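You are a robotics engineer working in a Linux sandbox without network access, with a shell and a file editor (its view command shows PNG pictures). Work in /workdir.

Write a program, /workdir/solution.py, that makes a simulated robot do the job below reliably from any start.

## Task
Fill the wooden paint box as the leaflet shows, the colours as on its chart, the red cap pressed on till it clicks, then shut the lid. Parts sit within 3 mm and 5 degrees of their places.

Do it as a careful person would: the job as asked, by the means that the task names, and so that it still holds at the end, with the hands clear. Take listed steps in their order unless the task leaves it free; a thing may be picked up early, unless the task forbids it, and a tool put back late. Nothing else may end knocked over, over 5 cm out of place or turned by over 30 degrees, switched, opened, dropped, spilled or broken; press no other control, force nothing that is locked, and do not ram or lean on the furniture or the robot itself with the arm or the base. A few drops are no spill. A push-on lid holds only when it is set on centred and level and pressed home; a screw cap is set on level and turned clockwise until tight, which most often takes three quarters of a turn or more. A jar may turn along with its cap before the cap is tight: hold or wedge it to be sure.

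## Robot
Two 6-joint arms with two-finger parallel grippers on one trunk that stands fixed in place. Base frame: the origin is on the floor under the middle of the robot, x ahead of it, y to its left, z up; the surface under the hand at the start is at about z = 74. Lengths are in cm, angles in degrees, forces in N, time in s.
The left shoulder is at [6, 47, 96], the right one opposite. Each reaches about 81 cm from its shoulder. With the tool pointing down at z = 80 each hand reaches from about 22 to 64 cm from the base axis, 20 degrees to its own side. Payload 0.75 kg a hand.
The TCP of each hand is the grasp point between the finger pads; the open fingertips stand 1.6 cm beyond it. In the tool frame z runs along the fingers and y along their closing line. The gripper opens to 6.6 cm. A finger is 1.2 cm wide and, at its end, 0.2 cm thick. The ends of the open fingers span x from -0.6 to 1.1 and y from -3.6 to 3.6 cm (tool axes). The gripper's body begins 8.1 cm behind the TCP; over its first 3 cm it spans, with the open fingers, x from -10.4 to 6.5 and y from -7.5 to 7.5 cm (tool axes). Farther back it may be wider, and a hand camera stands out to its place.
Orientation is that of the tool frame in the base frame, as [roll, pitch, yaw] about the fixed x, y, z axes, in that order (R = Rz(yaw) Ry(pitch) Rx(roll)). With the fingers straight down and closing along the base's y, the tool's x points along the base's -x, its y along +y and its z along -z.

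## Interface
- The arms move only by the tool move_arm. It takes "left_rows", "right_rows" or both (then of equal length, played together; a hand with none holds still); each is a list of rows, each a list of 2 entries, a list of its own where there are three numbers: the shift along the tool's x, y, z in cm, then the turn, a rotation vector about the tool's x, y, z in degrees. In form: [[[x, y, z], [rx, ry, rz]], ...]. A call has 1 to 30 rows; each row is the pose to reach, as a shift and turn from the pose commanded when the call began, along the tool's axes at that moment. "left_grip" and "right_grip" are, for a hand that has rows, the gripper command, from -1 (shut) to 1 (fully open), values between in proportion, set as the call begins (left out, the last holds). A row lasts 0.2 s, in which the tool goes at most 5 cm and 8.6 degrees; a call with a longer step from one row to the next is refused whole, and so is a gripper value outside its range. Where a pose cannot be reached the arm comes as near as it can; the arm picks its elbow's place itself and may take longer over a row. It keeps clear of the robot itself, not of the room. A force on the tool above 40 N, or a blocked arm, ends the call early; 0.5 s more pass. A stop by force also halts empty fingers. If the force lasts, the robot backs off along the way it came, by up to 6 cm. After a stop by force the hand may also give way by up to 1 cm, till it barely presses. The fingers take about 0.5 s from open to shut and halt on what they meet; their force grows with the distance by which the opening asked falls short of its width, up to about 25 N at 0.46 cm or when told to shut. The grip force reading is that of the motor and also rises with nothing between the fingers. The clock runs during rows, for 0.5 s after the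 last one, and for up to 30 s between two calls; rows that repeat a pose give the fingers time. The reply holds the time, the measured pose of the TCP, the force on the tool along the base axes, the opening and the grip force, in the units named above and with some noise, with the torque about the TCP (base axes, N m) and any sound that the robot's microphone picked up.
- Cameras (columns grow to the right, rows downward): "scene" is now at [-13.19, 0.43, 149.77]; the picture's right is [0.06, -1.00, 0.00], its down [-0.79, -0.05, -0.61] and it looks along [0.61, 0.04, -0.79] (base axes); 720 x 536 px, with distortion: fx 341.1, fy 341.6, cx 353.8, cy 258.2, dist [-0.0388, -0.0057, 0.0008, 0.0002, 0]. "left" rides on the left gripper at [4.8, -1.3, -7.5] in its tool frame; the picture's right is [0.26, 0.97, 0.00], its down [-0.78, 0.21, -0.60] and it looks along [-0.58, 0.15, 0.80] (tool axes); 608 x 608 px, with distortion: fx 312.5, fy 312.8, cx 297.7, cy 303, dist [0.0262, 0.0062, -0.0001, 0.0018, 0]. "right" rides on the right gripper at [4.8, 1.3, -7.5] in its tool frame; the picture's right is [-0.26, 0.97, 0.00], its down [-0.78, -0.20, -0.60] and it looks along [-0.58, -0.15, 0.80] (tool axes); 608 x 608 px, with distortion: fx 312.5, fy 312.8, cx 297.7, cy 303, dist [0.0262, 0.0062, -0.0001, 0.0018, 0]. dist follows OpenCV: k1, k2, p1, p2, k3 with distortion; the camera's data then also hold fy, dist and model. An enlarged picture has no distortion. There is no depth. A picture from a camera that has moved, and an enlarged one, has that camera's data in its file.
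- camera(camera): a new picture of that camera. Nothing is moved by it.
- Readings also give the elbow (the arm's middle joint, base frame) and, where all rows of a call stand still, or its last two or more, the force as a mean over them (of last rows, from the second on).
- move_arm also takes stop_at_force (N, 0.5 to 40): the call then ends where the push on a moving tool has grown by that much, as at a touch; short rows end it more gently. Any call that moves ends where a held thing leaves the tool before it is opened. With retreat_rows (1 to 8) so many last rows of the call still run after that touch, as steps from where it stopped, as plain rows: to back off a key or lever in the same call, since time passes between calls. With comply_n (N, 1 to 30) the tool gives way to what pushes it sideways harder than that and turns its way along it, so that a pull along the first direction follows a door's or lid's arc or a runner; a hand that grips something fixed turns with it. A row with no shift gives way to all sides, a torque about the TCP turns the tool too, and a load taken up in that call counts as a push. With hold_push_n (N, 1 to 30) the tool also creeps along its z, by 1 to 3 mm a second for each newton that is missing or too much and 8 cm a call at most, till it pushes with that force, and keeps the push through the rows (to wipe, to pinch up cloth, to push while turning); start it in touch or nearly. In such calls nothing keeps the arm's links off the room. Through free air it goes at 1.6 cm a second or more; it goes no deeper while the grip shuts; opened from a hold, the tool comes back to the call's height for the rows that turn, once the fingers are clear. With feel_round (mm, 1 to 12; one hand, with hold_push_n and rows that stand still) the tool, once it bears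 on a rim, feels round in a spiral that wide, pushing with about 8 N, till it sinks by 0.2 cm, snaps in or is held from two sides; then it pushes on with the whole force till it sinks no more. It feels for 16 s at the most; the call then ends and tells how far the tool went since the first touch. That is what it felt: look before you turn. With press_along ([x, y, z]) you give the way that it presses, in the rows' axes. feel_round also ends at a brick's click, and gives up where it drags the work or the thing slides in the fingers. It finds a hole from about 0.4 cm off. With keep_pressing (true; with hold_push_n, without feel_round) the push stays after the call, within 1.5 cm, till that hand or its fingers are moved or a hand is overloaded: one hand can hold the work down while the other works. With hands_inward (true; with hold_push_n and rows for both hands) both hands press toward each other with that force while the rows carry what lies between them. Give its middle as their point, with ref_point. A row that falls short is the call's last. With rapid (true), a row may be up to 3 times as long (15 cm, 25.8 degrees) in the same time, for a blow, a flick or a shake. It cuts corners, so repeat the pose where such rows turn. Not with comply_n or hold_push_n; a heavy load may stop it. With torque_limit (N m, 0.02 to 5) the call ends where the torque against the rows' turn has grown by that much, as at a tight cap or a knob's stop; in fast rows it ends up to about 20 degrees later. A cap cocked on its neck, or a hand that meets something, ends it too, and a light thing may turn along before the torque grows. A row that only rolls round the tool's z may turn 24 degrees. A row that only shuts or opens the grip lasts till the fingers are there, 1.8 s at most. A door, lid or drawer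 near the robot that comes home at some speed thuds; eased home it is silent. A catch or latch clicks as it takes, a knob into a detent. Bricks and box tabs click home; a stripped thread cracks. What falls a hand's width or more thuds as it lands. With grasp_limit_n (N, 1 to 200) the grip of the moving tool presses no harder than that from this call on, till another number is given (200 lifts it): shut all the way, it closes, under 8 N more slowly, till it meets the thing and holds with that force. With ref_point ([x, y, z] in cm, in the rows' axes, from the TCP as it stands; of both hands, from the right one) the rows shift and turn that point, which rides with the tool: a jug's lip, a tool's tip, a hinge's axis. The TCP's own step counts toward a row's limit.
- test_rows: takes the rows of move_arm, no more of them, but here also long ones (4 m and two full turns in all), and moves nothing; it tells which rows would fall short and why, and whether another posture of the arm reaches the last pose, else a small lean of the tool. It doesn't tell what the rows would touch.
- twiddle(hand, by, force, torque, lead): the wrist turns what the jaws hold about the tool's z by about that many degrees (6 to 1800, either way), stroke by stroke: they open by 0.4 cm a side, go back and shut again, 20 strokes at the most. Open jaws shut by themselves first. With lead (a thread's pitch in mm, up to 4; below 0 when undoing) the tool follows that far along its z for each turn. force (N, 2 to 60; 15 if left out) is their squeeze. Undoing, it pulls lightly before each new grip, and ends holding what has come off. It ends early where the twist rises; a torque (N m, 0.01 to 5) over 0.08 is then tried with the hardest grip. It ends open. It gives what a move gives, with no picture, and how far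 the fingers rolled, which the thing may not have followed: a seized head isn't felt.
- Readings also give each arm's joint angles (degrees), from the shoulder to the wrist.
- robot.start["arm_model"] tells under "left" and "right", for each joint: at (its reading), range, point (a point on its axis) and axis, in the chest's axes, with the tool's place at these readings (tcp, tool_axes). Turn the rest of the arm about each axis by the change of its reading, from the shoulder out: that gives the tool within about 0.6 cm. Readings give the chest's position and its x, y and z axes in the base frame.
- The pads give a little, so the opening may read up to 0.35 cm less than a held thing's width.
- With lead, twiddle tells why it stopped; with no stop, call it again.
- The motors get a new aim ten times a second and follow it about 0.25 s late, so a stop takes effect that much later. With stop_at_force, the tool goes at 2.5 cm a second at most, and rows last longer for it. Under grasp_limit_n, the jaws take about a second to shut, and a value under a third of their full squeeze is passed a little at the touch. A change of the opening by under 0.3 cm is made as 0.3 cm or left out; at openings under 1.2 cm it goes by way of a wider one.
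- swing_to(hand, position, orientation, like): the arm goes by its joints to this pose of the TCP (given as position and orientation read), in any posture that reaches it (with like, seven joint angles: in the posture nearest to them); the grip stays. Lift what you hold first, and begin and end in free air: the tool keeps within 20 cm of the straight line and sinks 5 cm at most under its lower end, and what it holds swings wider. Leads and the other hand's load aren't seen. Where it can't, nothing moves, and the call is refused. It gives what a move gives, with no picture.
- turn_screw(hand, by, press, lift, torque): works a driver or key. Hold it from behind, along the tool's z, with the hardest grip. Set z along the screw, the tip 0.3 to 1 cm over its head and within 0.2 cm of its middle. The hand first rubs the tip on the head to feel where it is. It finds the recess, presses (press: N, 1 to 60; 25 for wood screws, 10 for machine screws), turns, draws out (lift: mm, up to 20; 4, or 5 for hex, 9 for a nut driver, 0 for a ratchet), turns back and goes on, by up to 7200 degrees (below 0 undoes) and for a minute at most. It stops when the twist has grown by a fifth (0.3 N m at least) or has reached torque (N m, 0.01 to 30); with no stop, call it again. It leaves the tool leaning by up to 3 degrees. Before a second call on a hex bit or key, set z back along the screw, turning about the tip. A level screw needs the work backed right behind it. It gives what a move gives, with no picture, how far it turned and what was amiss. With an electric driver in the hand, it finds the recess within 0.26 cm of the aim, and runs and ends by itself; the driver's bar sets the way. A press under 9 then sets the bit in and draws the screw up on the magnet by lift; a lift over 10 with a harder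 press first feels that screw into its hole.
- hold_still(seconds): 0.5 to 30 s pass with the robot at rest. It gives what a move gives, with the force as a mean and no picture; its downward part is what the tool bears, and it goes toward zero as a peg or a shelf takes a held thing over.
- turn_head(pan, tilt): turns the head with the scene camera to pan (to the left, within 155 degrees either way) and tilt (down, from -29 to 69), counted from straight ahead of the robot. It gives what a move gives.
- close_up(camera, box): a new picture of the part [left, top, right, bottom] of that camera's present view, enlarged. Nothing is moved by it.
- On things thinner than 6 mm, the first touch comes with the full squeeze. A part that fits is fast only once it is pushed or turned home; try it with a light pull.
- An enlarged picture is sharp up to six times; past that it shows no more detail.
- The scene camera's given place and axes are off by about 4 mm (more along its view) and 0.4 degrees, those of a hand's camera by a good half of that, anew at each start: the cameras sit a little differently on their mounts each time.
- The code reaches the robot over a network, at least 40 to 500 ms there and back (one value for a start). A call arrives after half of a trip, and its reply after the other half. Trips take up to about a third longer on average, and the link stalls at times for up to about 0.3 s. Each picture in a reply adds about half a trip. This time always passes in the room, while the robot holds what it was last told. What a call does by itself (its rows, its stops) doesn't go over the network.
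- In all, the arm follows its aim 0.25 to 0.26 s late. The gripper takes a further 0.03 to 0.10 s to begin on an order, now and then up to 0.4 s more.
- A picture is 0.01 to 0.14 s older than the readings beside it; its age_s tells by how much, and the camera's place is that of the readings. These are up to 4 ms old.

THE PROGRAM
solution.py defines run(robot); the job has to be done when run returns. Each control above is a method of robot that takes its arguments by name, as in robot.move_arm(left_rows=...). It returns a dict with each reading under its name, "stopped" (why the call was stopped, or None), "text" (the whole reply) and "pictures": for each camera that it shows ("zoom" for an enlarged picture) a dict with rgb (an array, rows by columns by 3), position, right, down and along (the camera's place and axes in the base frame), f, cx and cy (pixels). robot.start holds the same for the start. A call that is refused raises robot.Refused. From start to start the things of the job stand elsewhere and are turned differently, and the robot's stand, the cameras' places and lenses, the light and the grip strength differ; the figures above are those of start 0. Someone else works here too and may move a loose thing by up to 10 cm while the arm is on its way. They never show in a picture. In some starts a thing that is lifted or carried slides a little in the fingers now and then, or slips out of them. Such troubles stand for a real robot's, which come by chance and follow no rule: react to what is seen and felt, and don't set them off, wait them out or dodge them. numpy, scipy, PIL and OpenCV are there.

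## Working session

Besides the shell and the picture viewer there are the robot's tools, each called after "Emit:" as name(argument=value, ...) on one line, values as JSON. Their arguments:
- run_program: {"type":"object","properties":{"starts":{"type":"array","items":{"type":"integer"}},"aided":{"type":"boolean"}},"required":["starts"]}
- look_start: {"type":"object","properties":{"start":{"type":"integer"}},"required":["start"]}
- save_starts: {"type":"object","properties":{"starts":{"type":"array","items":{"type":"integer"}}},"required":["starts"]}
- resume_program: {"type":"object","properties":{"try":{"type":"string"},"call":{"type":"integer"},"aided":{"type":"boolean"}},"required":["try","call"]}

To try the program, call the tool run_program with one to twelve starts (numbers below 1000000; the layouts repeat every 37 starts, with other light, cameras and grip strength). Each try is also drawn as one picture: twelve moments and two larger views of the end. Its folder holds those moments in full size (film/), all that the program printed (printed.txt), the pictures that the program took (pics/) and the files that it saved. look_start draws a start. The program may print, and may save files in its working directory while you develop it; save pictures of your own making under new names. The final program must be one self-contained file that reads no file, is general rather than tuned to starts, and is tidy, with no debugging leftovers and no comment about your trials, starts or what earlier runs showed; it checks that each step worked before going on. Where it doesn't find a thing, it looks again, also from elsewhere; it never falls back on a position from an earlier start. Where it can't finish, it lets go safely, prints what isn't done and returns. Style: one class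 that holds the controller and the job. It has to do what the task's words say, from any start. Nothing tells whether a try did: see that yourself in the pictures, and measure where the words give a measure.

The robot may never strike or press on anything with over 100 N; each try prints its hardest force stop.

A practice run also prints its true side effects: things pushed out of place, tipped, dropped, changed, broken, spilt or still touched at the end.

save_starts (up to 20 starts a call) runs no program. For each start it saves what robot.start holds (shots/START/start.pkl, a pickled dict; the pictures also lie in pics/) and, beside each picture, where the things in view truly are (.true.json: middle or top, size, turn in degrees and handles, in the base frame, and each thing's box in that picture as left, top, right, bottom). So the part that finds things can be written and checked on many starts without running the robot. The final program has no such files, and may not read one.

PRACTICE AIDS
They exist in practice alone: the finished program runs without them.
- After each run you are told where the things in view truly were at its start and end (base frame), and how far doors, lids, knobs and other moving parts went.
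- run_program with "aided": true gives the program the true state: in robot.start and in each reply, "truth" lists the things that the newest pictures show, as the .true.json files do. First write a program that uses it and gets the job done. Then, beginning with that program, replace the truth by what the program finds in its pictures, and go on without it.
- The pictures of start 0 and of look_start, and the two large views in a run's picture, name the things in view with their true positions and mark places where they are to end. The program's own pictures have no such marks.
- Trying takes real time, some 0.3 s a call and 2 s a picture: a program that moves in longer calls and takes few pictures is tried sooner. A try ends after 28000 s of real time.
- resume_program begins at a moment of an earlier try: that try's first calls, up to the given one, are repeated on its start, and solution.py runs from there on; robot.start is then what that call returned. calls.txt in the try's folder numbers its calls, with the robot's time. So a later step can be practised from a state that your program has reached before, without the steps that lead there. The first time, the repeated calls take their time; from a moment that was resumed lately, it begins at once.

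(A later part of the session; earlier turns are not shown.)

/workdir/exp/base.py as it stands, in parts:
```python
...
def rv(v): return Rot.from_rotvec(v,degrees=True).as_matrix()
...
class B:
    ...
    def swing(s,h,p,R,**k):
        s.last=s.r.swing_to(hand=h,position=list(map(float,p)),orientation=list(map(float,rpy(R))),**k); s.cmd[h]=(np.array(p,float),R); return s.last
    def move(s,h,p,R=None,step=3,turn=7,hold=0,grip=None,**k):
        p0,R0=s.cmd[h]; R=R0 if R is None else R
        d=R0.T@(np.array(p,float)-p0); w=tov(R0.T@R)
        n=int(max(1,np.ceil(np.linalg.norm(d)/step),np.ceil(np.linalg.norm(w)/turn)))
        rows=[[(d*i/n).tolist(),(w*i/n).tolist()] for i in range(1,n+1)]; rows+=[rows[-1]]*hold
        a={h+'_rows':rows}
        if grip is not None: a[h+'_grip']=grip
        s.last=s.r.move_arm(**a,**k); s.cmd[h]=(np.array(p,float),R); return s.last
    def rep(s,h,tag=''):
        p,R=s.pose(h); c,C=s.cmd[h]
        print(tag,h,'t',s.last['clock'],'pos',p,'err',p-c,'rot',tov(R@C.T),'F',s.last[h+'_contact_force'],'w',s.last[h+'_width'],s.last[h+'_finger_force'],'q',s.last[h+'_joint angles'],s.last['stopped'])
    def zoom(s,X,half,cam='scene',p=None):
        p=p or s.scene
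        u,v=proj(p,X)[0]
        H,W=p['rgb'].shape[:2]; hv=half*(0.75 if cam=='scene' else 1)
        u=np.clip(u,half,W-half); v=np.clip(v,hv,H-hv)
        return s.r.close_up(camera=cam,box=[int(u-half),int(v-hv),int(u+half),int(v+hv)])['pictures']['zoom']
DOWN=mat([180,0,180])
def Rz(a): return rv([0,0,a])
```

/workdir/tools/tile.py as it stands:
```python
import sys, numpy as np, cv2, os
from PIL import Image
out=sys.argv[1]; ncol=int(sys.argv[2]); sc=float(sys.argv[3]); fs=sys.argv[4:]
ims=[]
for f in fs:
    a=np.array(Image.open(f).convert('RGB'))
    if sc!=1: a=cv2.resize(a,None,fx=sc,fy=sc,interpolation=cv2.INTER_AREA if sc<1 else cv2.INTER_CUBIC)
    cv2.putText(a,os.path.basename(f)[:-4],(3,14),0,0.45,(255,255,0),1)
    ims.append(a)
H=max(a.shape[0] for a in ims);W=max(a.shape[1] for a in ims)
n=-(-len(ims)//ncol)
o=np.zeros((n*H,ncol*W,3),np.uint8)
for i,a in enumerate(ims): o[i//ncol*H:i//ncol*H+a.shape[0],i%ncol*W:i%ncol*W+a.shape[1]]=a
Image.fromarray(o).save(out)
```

View /workdir/view/a.png

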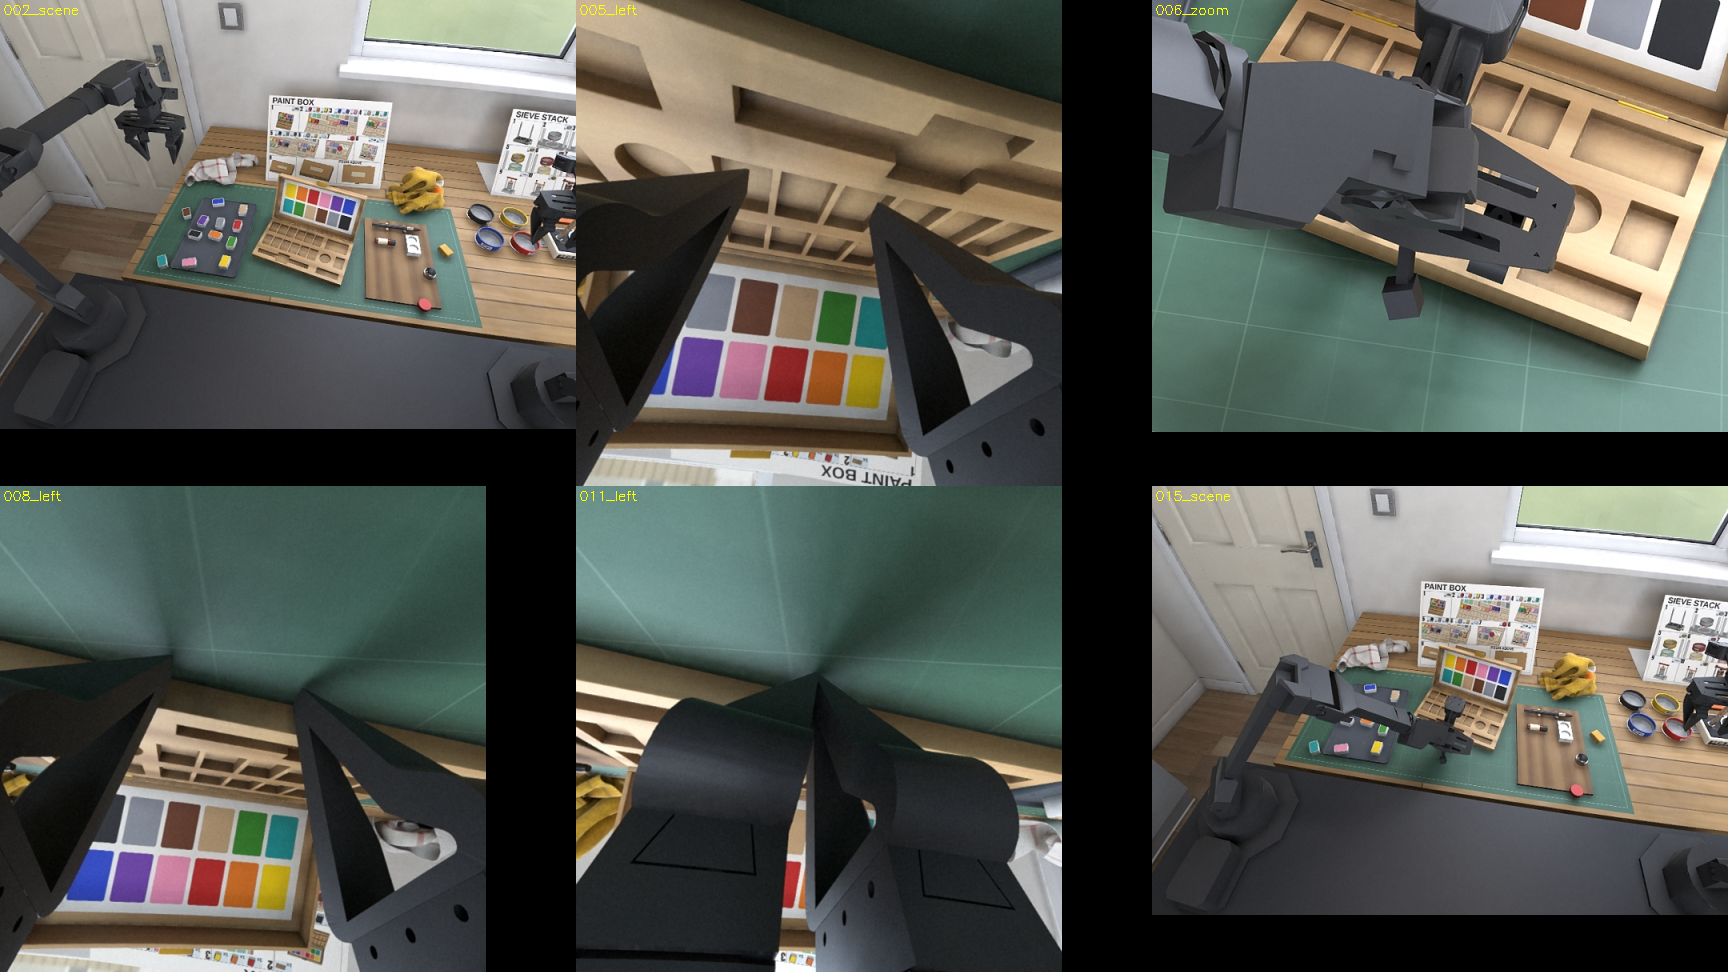

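```bash
cd /workdir; cat > exp/e4.py <<'E'
def run(robot):
    b=B(robot); b.scene=robot.start['pictures']['scene']
    def box():
        r=robot.camera(camera='scene')
        T=[t for t in r['truth'] if 'box' in t['name']][0]; print(T['centre'],T['yaw'],T['tilt'])
        c=np.array(T['centre']); c[2]=75.4
        return c,Rz(T['yaw'])
    b.swing('right',[30,-45,105],DOWN)
    c,Rb=box()
    R=Rb@Rz(90)@DOWN@rv([0,-30,0])
    tip=lambda x,y,z:c+Rb@[x,y,z]-R@[0.25,0,1.6]
    b.swing('left',tip(-2.6,-1,14),R)
    b.move('left',tip(-2.6,-1,3.0),R,grip=0.6); b.rep('left')
    robot.hold_still(seconds=2)
    c,Rb=box()
    R=Rb@Rz(90)@DOWN@rv([0,-30,0])
    b.move('left',tip(-2.6,-1,1.5),R,grip=0.6); b.rep('left')
    robot.camera(camera='left')
    b.move('left',tip(-2.6,-1,-0.2),R,step=.5); b.rep('left')
    robot.camera(camera='left')
    b.move('left',tip(-2.6,-1,-0.2),R,grip=-1,hold=4); b.rep('left')
    robot.camera(camera='left')
    for i in range(1,4):
        b.move('left',tip(-2.6,-1-2*i,-0.2),R,step=.5); b.rep('left')
    box()
    p=b.cmd['left'][0]
    for i in range(1,4):
        b.move('left',p,Rz(-12*i)@R,turn=3); b.rep('left')
        box()
    robot.camera(camera='left')
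    b.move('left',p,grip=0.5,hold=3)
    b.move('left',p+[0,0,10])
    box()
E
cat exp/base.py exp/e4.py > solution.py
```

```text
(no output)
```

Emit:
run_program(starts=[24], aided=true)

```text
start 24: the program ran to its end; ended at 24 s after 26 calls; force stops 0; side effects: none; picture: runs/008_start24/film.png
truly, at the start (base frame, cm): wooden paint box middle [49.6, -1.5, 74.8], turned -86.0 degrees; yellow paint pan middle [42.4, 20.5, 75.2], turned -95.0 degrees; orange paint pan middle [63.4, 25.1, 75.2], turned -93.0 degrees; red paint pan middle [56.2, 19.7, 75.2], turned -91.0 degrees; pink paint pan middle [41.2, 27.0, 75.2], turned 46.0 degrees; purple paint pan middle [60.9, 31.5, 75.2], turned 44.0 degrees; blue paint pan middle [52.0, 38.8, 74.8], turned -90.0 degrees; teal paint pan middle [47.7, 27.7, 75.2], turned 79.0 degrees; green paint pan middle [49.3, 20.1, 75.2], turned -93.0 degrees; beige paint pan middle [63.1, 19.3, 75.2], turned -89.0 degrees; brown paint pan middle [50.3, 32.8, 75.2], turned 63.0 degrees; grey paint pan middle [56.5, 25.5, 75.2], turned -87.0 degrees; black paint pan middle [43.1, 32.0, 75.2], turned -97.0 degrees; mixing dish middle [57.7, -39.3, 75.5], turned -35.0 degrees; lifting pad middle [48.8, -44.7, 74.9], turned 11.0 degrees; water pot middle [44.8, -33.5, 75.8], turned 147.0 degrees
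truly, at the end (base frame, cm): wooden paint box middle [44.4, -0.8, 74.8], turned -90.0 degrees; yellow paint pan middle [42.4, 20.5, 75.2], turned -95.0 degrees; orange paint pan middle [63.4, 25.1, 75.2], turned -93.0 degrees; pink paint pan middle [41.2, 27.0, 75.2], turned 46.0 degrees; blue paint pan middle [52.0, 38.8, 74.8], turned -90.0 degrees; teal paint pan middle [47.7, 27.7, 75.2], turned 79.0 degrees; green paint pan middle [49.3, 20.1, 75.2], turned -93.0 degrees; brown paint pan middle [50.3, 32.8, 75.2], turned 63.0 degrees; black paint pan middle [43.1, 32.0, 75.2], turned -97.0 degrees; mixing dish middle [57.7, -39.3, 75.5], turned -35.0 degrees; lifting pad middle [48.8, -44.7, 74.9], turned 11.0 degrees; water pot middle [44.8, -33.5, 75.8], turned 147.0 degrees; travel brush middle [63.5, -28.5, 75.8], turned 179.0 degrees; gum vial middle [57.2, -24.3, 75.7], turned 179.0 degrees; water pot cap middle [36.9, -35.6, 75.0], turned -78.0 degrees; paint box lid middle [56.6, -0.7, 81.9], turned to 112.0 degrees (shut 0.0, open 112.0)
truly, parts that move: paint box lid turns from 0 (shut) to 112 (open) degrees: 112 at the start, 112 to 112 on the way, 112 at the end
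[49.6, -1.5, 74.8] -86.0 0
 left t 4.9 pos [47.43  1.19 79.13] err [-0.41  0.21 -0.78] rot [ 0.74  0.75 -0.45] F [-0.8, 0.2, 3.9] w 5.3 0.1 q [55.8, 57.1, 0.0, 53.9, -30.4, 57.7, 73.1] None
[49.6, -1.5, 74.8] -86.0 0
 left t 8.3 pos [47.43  1.19 77.66] err [-0.41  0.21 -0.75] rot [ 0.82  0.75 -0.41] F [1.3, -1.8, 2.5] w 5.3 0.1 q [55.8, 58.6, 0.0, 53.9, -30.9, 56.4, 74.0] None
 left t 9.8 pos [47.54  1.09 76.86] err [-0.3   0.11  0.15] rot [ 0.86  0.15 -0.7 ] F [-11.5, 13.6, 12.7] w 5.34 1.3 q [55.9, 59.6, 0.0, 53.8, -31.9, 55.4, 74.8] None
 left t 11.8 pos [47.66  1.11 76.84] err [-0.18  0.13  0.13] rot [ 0.86  0.05 -0.8 ] F [-6.9, 6.3, 13.0] w 3.29 32.9 q [55.8, 59.7, 0.0, 53.6, -31.9, 55.4, 74.6] None
 left t 13.3 pos [47.29  1.27 76.87] err [1.45 0.43 0.16] rot [ 0.33 -1.18 -0.55] F [15.2, -16.1, 2.7] w 3.29 32.8 q [56.3, 58.3, 0.0, 56.8, -34.0, 53.5, 77.5] None
 left t 14.8 pos [45.93  1.65 76.87] err [2.08 0.95 0.16] rot [ 0.34 -1.18  0.45] F [14.8, -12.9, 4.7] w 3.29 33.2 q [57.4, 56.2, 0.0, 61.0, -35.1, 52.7, 81.0] None
 left t 16.4 pos [44.37  1.88 76.88] err [2.52 1.32 0.17] rot [ 0.44 -1.17  1.  ] F [15.5, -12.5, 3.9] w 3.29 33.1 q [58.7, 54.3, 0.0, 65.0, -36.3, 52.0, 84.1] None
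[46.6, -0.6, 74.8] -83.0 0
 left t 17.9 pos [43.93  1.95 76.89] err [2.08 1.39 0.18] rot [-0.32 -0.57  3.25] F [10.2, -7.9, 5.7] w 3.46 33.3 q [57.8, 50.7, 0.0, 72.2, -36.1, 43.3, 76.8] None
[46.0, -0.6, 74.8] -85.0 0
 left t 19.6 pos [43.96  2.   76.89] err [2.11 1.44 0.18] rot [-0.47 -0.06  4.35] F [8.2, -6.4, 7.3] w 3.8 33.1 q [56.1, 48.3, 0.0, 77.2, -33.8, 35.3, 65.2] None
[45.7, -0.7, 74.8] -87.0 0
 left t 21.1 pos [43.95  1.99 76.9 ] err [2.1  1.43 0.19] rot [-1.    0.33  4.8 ] F [5.0, -2.9, 7.8] w 4.24 32.7 q [54.0, 46.3, 0.0, 81.2, -27.5, 27.4, 48.8] None
[45.2, -0.9, 74.8] -90.0 0
[44.4, -0.8, 74.8] -90.0 0
```

```bash
cd /workdir; P=runs/008_start24/pics; python3 tools/tile.py view/a.png 4 0.8 $(ls $P/*left.png | tail -n +2 | head -6)
```

```text
(no output)
```

View /workdir/view/a.png

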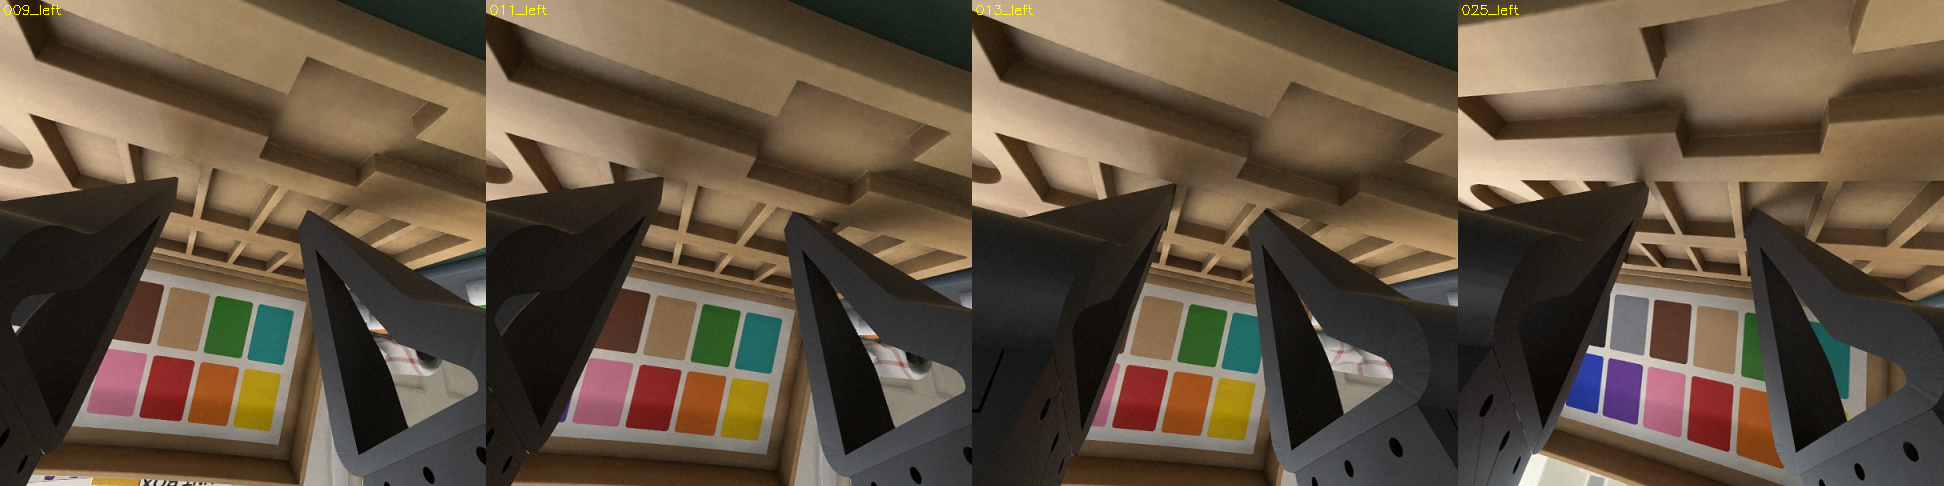

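```bash
cd /workdir; cat > exp/e5.py <<'E'
def lean(az,t): return Rz(az+180)@DOWN@rv([0,-t,0])
def run(robot):
    b=B(robot); b.scene=robot.start['pictures']['scene']
    b.swing('right',[25,-50,100],DOWN)
    b.swing('left',[25,50,100],DOWN)
    T={}
    def upd(r):
        for t in r.get('truth',[]): T[t['name']]=t
    upd(robot.start)
    upd(robot.close_up(camera='scene',box=[430,130,640,330]))
    print({k:(t['size'],t['foot_top_z'],t['tilt'],t['yaw'],t.get('handles')) for k,t in T.items() if 'pan' not in k})
    for n in ['water pot cap','water pot','mixing dish','lifting pad','gum vial','travel brush']:
        c=np.array(T[n]['centre'])
        R=lean(-150 if n not in('gum vial','travel brush') else -175,25)
        b.swing('right',c+[0,0,12],R)
        b.move('right',c+[-1,0,4.5],R)
        p=robot.camera(camera='right')['pictures']['right']
        b.zoom(c,{'travel brush':230,'gum vial':140,'mixing dish':140}.get(n,90),'right',p)
        b.move('right',c+[0,0,12],R)
    b.swing('right',[25,-50,100],DOWN)
    c=np.array(T['yellow paint pan']['centre']);R=lean(T['yellow paint pan']['yaw']-90,30)
    b.swing('left',c+[0,0,12],R)
    b.move('left',c+[-2,0,3.5],R)
    p=robot.camera(camera='left')['pictures']['left']
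    b.zoom(c,80,'left',p)
E
cat exp/base.py exp/e5.py > solution.py
```

```text
(no output)
```

Emit:
run_program(starts=[19], aided=true)

```text
start 19: the program crashed; ended at 5 s after 3 calls; force stops 0; side effects: none; picture: runs/009_start19/film.png
truly, at the start (base frame, cm): wooden paint box middle [38.0, -6.8, 74.8], turned -108.0 degrees; yellow paint pan middle [30.3, 15.4, 75.2], turned -92.0 degrees; orange paint pan middle [43.4, 26.9, 75.2], turned -1.0 degrees; red paint pan middle [44.1, 15.4, 75.2], turned -88.0 degrees; pink paint pan middle [30.3, 21.2, 75.2], turned -93.0 degrees; purple paint pan middle [56.9, 34.0, 74.8], turned -77.0 degrees; blue paint pan middle [38.0, 25.6, 75.2], turned 9.0 degrees; teal paint pan middle [30.9, 34.3, 74.8], turned -58.0 degrees; green paint pan middle [37.2, 15.4, 75.2], turned -90.0 degrees; beige paint pan middle [51.0, 15.4, 75.2], turned -86.0 degrees; brown paint pan middle [49.2, 33.5, 74.8], turned -94.0 degrees; grey paint pan middle [44.1, 21.2, 75.2], turned -83.0 degrees; black paint pan middle [30.3, 27.0, 75.2], turned -94.0 degrees; mixing dish middle [40.0, -30.0, 75.6], turned -90.0 degrees; lifting pad middle [33.1, -48.0, 74.9], turned -168.0 degrees; water pot middle [54.2, -48.2, 75.0], turned 136.0 degrees
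truly, at the end (base frame, cm): wooden paint box middle [38.0, -6.8, 74.8], turned -108.0 degrees; yellow paint pan middle [30.3, 15.4, 75.2], turned -92.0 degrees; orange paint pan middle [43.4, 26.9, 75.2], turned -1.0 degrees; red paint pan middle [44.1, 15.4, 75.2], turned -88.0 degrees; pink paint pan middle [30.3, 21.2, 75.2], turned -93.0 degrees; purple paint pan middle [56.9, 34.0, 74.8], turned -77.0 degrees; blue paint pan middle [38.0, 25.6, 75.2], turned 9.0 degrees; teal paint pan middle [30.9, 34.3, 74.8], turned -58.0 degrees; green paint pan middle [37.2, 15.4, 75.2], turned -90.0 degrees; beige paint pan middle [51.0, 15.4, 75.2], turned -86.0 degrees; brown paint pan middle [49.2, 33.5, 74.8], turned -94.0 degrees; grey paint pan middle [44.1, 21.2, 75.2], turned -83.0 degrees; black paint pan middle [30.3, 27.0, 75.2], turned -94.0 degrees; mixing dish middle [40.0, -30.0, 75.6], turned -90.0 degrees; lifting pad middle [33.1, -48.0, 74.9], turned -168.0 degrees; water pot middle [54.2, -48.2, 75.0], turned 136.0 degrees
{'wooden paint box': ([27.0, 15.0, 1.7], [74.0, 75.7], 0, -108.0, None), 'mixing dish': ([6.6, 3.8, 1.7], [74.8, 76.5], 0, -90.0, None), 'lifting pad': ([2.6, 3.8, 1.9], [74.0, 75.9], 0, -168.0, None), 'water pot': ([3.2, 3.2, 2.0], [74.0, 76.0], 0, 136.0, None)}
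Traceback (most recent call last):
  File "solution.py", line 54, in run
    c=np.array(T[n]['centre'])
               ~^^^
KeyError: 'water pot cap'
```

```bash
cd /workdir; P=$(ls -d runs/* | tail -1)/pics; python3 tools/tile.py view/a.png 4 0.8 $(ls $P/*zoom.png)
```

```text
(no output)
```

View /workdir/view/a.png

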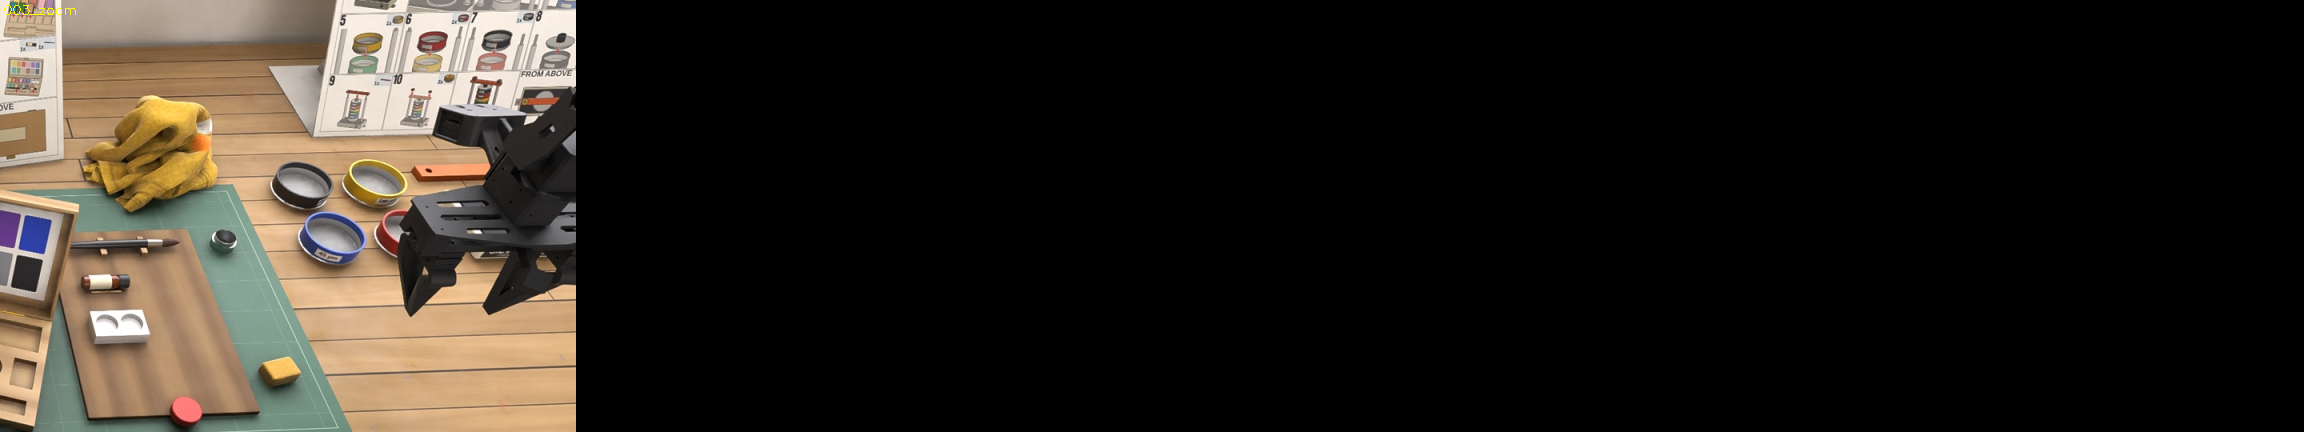

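```bash
cd /workdir; python3 - <<'E'
s=open('exp/e5.py').read()
s=s.replace("    upd(robot.close_up(camera='scene',box=[430,130,640,330]))","    b.swing('right',[36,-32,100],DOWN); upd(robot.camera(camera='right'))\n    robot.close_up(camera='scene',box=[330,20,420,120])")
open('exp/e5.py','w').write(s)
E
cat exp/base.py exp/e5.py > solution.py
```

```text
(no output)
```

Emit:
run_program(starts=[19], aided=true)

```text
start 19: the program crashed; ended at 6 s after 5 calls; force stops 0; side effects: none; picture: runs/010_start19/film.png
truly, at the start (base frame, cm): wooden paint box middle [38.0, -6.8, 74.8], turned -108.0 degrees; yellow paint pan middle [30.3, 15.4, 75.2], turned -92.0 degrees; orange paint pan middle [43.4, 26.9, 75.2], turned -1.0 degrees; red paint pan middle [44.1, 15.4, 75.2], turned -88.0 degrees; pink paint pan middle [30.3, 21.2, 75.2], turned -93.0 degrees; purple paint pan middle [56.9, 34.0, 74.8], turned -77.0 degrees; blue paint pan middle [38.0, 25.6, 75.2], turned 9.0 degrees; teal paint pan middle [30.9, 34.3, 74.8], turned -58.0 degrees; green paint pan middle [37.2, 15.4, 75.2], turned -90.0 degrees; beige paint pan middle [51.0, 15.4, 75.2], turned -86.0 degrees; brown paint pan middle [49.2, 33.5, 74.8], turned -94.0 degrees; grey paint pan middle [44.1, 21.2, 75.2], turned -83.0 degrees; black paint pan middle [30.3, 27.0, 75.2], turned -94.0 degrees; mixing dish middle [40.0, -30.0, 75.6], turned -90.0 degrees; lifting pad middle [33.1, -48.0, 74.9], turned -168.0 degrees; water pot middle [54.2, -48.2, 75.0], turned 136.0 degrees
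truly, at the end (base frame, cm): wooden paint box middle [38.0, -6.8, 74.8], turned -108.0 degrees; yellow paint pan middle [30.3, 15.4, 75.2], turned -92.0 degrees; orange paint pan middle [43.4, 26.9, 75.2], turned -1.0 degrees; red paint pan middle [44.1, 15.4, 75.2], turned -88.0 degrees; pink paint pan middle [30.3, 21.2, 75.2], turned -93.0 degrees; purple paint pan middle [56.9, 34.0, 74.8], turned -77.0 degrees; blue paint pan middle [38.0, 25.6, 75.2], turned 9.0 degrees; teal paint pan middle [30.9, 34.3, 74.8], turned -58.0 degrees; green paint pan middle [37.2, 15.4, 75.2], turned -90.0 degrees; beige paint pan middle [51.0, 15.4, 75.2], turned -86.0 degrees; brown paint pan middle [49.2, 33.5, 74.8], turned -94.0 degrees; grey paint pan middle [44.1, 21.2, 75.2], turned -83.0 degrees; black paint pan middle [30.3, 27.0, 75.2], turned -94.0 degrees; mixing dish middle [40.0, -30.0, 75.6], turned -90.0 degrees; lifting pad middle [33.1, -48.0, 74.9], turned -168.0 degrees; water pot middle [54.2, -48.2, 75.0], turned 136.0 degrees
{'wooden paint box': ([27.0, 15.0, 1.7], [74.0, 75.7], 0, -108.0, None), 'mixing dish': ([6.6, 3.8, 1.7], [74.8, 76.5], 0, -90.0, None), 'lifting pad': ([2.6, 3.8, 1.9], [74.0, 75.9], 0, -168.0, None), 'water pot': ([3.2, 3.2, 2.0], [74.0, 76.0], 0, 136.0, None)}
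Traceback (most recent call last):
  File "solution.py", line 55, in run
    c=np.array(T[n]['centre'])
               ~^^^
KeyError: 'water pot cap'
```

```bash
cd /workdir; P=$(ls -d runs/* | tail -1)/pics; python3 tools/tile.py view/a.png 4 0.8 $(ls $P/*zoom.png)
```

```text
(no output)
```

View /workdir/view/a.png

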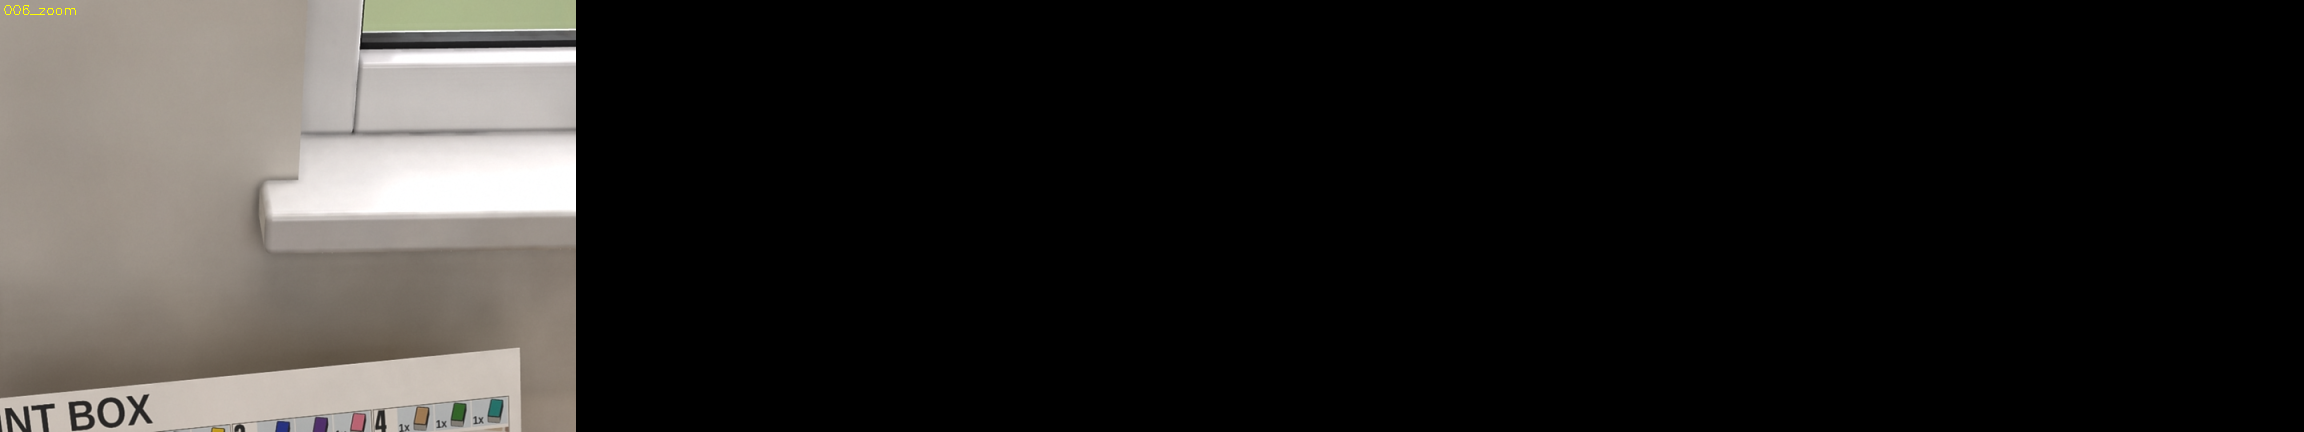

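```bash
cd /workdir; python3 - <<'E'
s=open('exp/e5.py').read()
s=s.replace("    b.swing('right',[36,-32,100],DOWN); upd(robot.camera(camera='right'))\n    robot.close_up(camera='scene',box=[330,20,420,120])","""    for n,c in (('travel brush',[53.6,-24,75.8]),('gum vial',[47.2,-20,75.7]),('water pot cap',[28.1,-29.3,75.3])): T[n]={'centre':c}
    robot.close_up(camera='scene',box=[440,155,490,200])""")
s=s.replace("    print({k:(t['size'],t['foot_top_z'],t['tilt'],t['yaw'],t.get('handles')) for k,t in T.items() if 'pan' not in k})\n","")
s=s.replace("        p=robot.camera(camera='right')['pictures']['right']\n","        r=robot.camera(camera='right'); p=r['pictures']['right']; upd(r)\n")
s+="    print({k:(t.get('size'),t.get('foot_top_z'),t.get('tilt'),t.get('yaw'),t.get('handles')) for k,t in T.items() if 'pan' not in k})\n"
open('exp/e5.py','w').write(s)
E
cat exp/base.py exp/e5.py > solution.py
```

```text
(no output)
```

Emit:
run_program(starts=[18], aided=true)

```text
start 18: the program ran to its end; ended at 33 s after 38 calls; force stops 0; side effects: none; picture: runs/011_start18/film.png
truly, at the start (base frame, cm): wooden paint box middle [40.5, 4.3, 74.8], turned -103.0 degrees; yellow paint pan middle [32.1, 26.2, 75.2], turned -92.0 degrees; orange paint pan middle [41.0, 32.0, 75.2], turned 171.0 degrees; red paint pan middle [45.9, 26.2, 75.2], turned -88.0 degrees; pink paint pan middle [30.1, 36.3, 75.2], turned 19.0 degrees; purple paint pan middle [45.9, 37.8, 75.2], turned -95.0 degrees; blue paint pan middle [54.9, 35.5, 75.2], turned 19.0 degrees; teal paint pan middle [29.4, 44.5, 74.8], turned 121.0 degrees; green paint pan middle [39.0, 26.2, 75.2], turned -90.0 degrees; beige paint pan middle [52.8, 26.2, 75.2], turned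 -86.0 degrees; brown paint pan middle [48.7, 44.6, 74.8], turned -60.0 degrees; grey paint pan middle [45.9, 32.0, 75.2], turned -83.0 degrees; black paint pan middle [40.2, 38.4, 75.2], turned 173.0 degrees; mixing dish middle [47.1, -28.2, 75.6], turned -179.0 degrees; lifting pad middle [47.2, -38.3, 74.9], turned -57.0 degrees; water pot middle [37.8, -31.9, 75.8], turned -55.0 degrees
truly, at the end (base frame, cm): wooden paint box middle [40.5, 4.3, 74.8], turned -103.0 degrees; yellow paint pan middle [32.1, 26.2, 75.2], turned -92.0 degrees; orange paint pan middle [41.0, 32.0, 75.2], turned 171.0 degrees; red paint pan middle [45.9, 26.2, 75.2], turned -88.0 degrees; pink paint pan middle [30.1, 36.3, 75.2], turned 19.0 degrees; purple paint pan middle [45.9, 37.8, 75.2], turned -95.0 degrees; blue paint pan middle [54.9, 35.5, 75.2], turned 19.0 degrees; teal paint pan middle [29.4, 44.5, 74.8], turned 121.0 degrees; green paint pan middle [39.0, 26.2, 75.2], turned -90.0 degrees; beige paint pan middle [52.8, 26.2, 75.2], turned -86.0 degrees; brown paint pan middle [48.7, 44.6, 74.8], turned -60.0 degrees; grey paint pan middle [45.9, 32.0, 75.2], turned -83.0 degrees; black paint pan middle [40.2, 38.4, 75.2], turned 173.0 degrees; mixing dish middle [47.1, -28.2, 75.6], turned -179.0 degrees; lifting pad middle [41.9, -38.6, 74.9], turned -66.0 degrees; water pot middle [37.8, -31.9, 75.8], turned -55.0 degrees
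{'wooden paint box': ([27.0, 15.0, 1.7], [74.0, 75.7], 0, -103.0, None), 'mixing dish': ([6.6, 3.8, 1.7], [74.8, 76.5], 0, -179.0, None), 'lifting pad': ([2.6, 3.8, 1.9], [74.0, 75.9], 0, -66.0, None), 'water pot': ([3.2, 3.2, 2.0], [74.8, 76.8], 0, -55.0, None), 'travel brush': (None, None, None, None, None), 'gum vial': (None, None, None, None, None), 'water pot cap': (None, None, None, None, None)}
```

```bash
cd /workdir; P=$(ls -d runs/* | tail -1)/pics; python3 tools/tile.py view/a.png 4 0.7 $(ls $P/*zoom.png)
```

```text
(no output)
```

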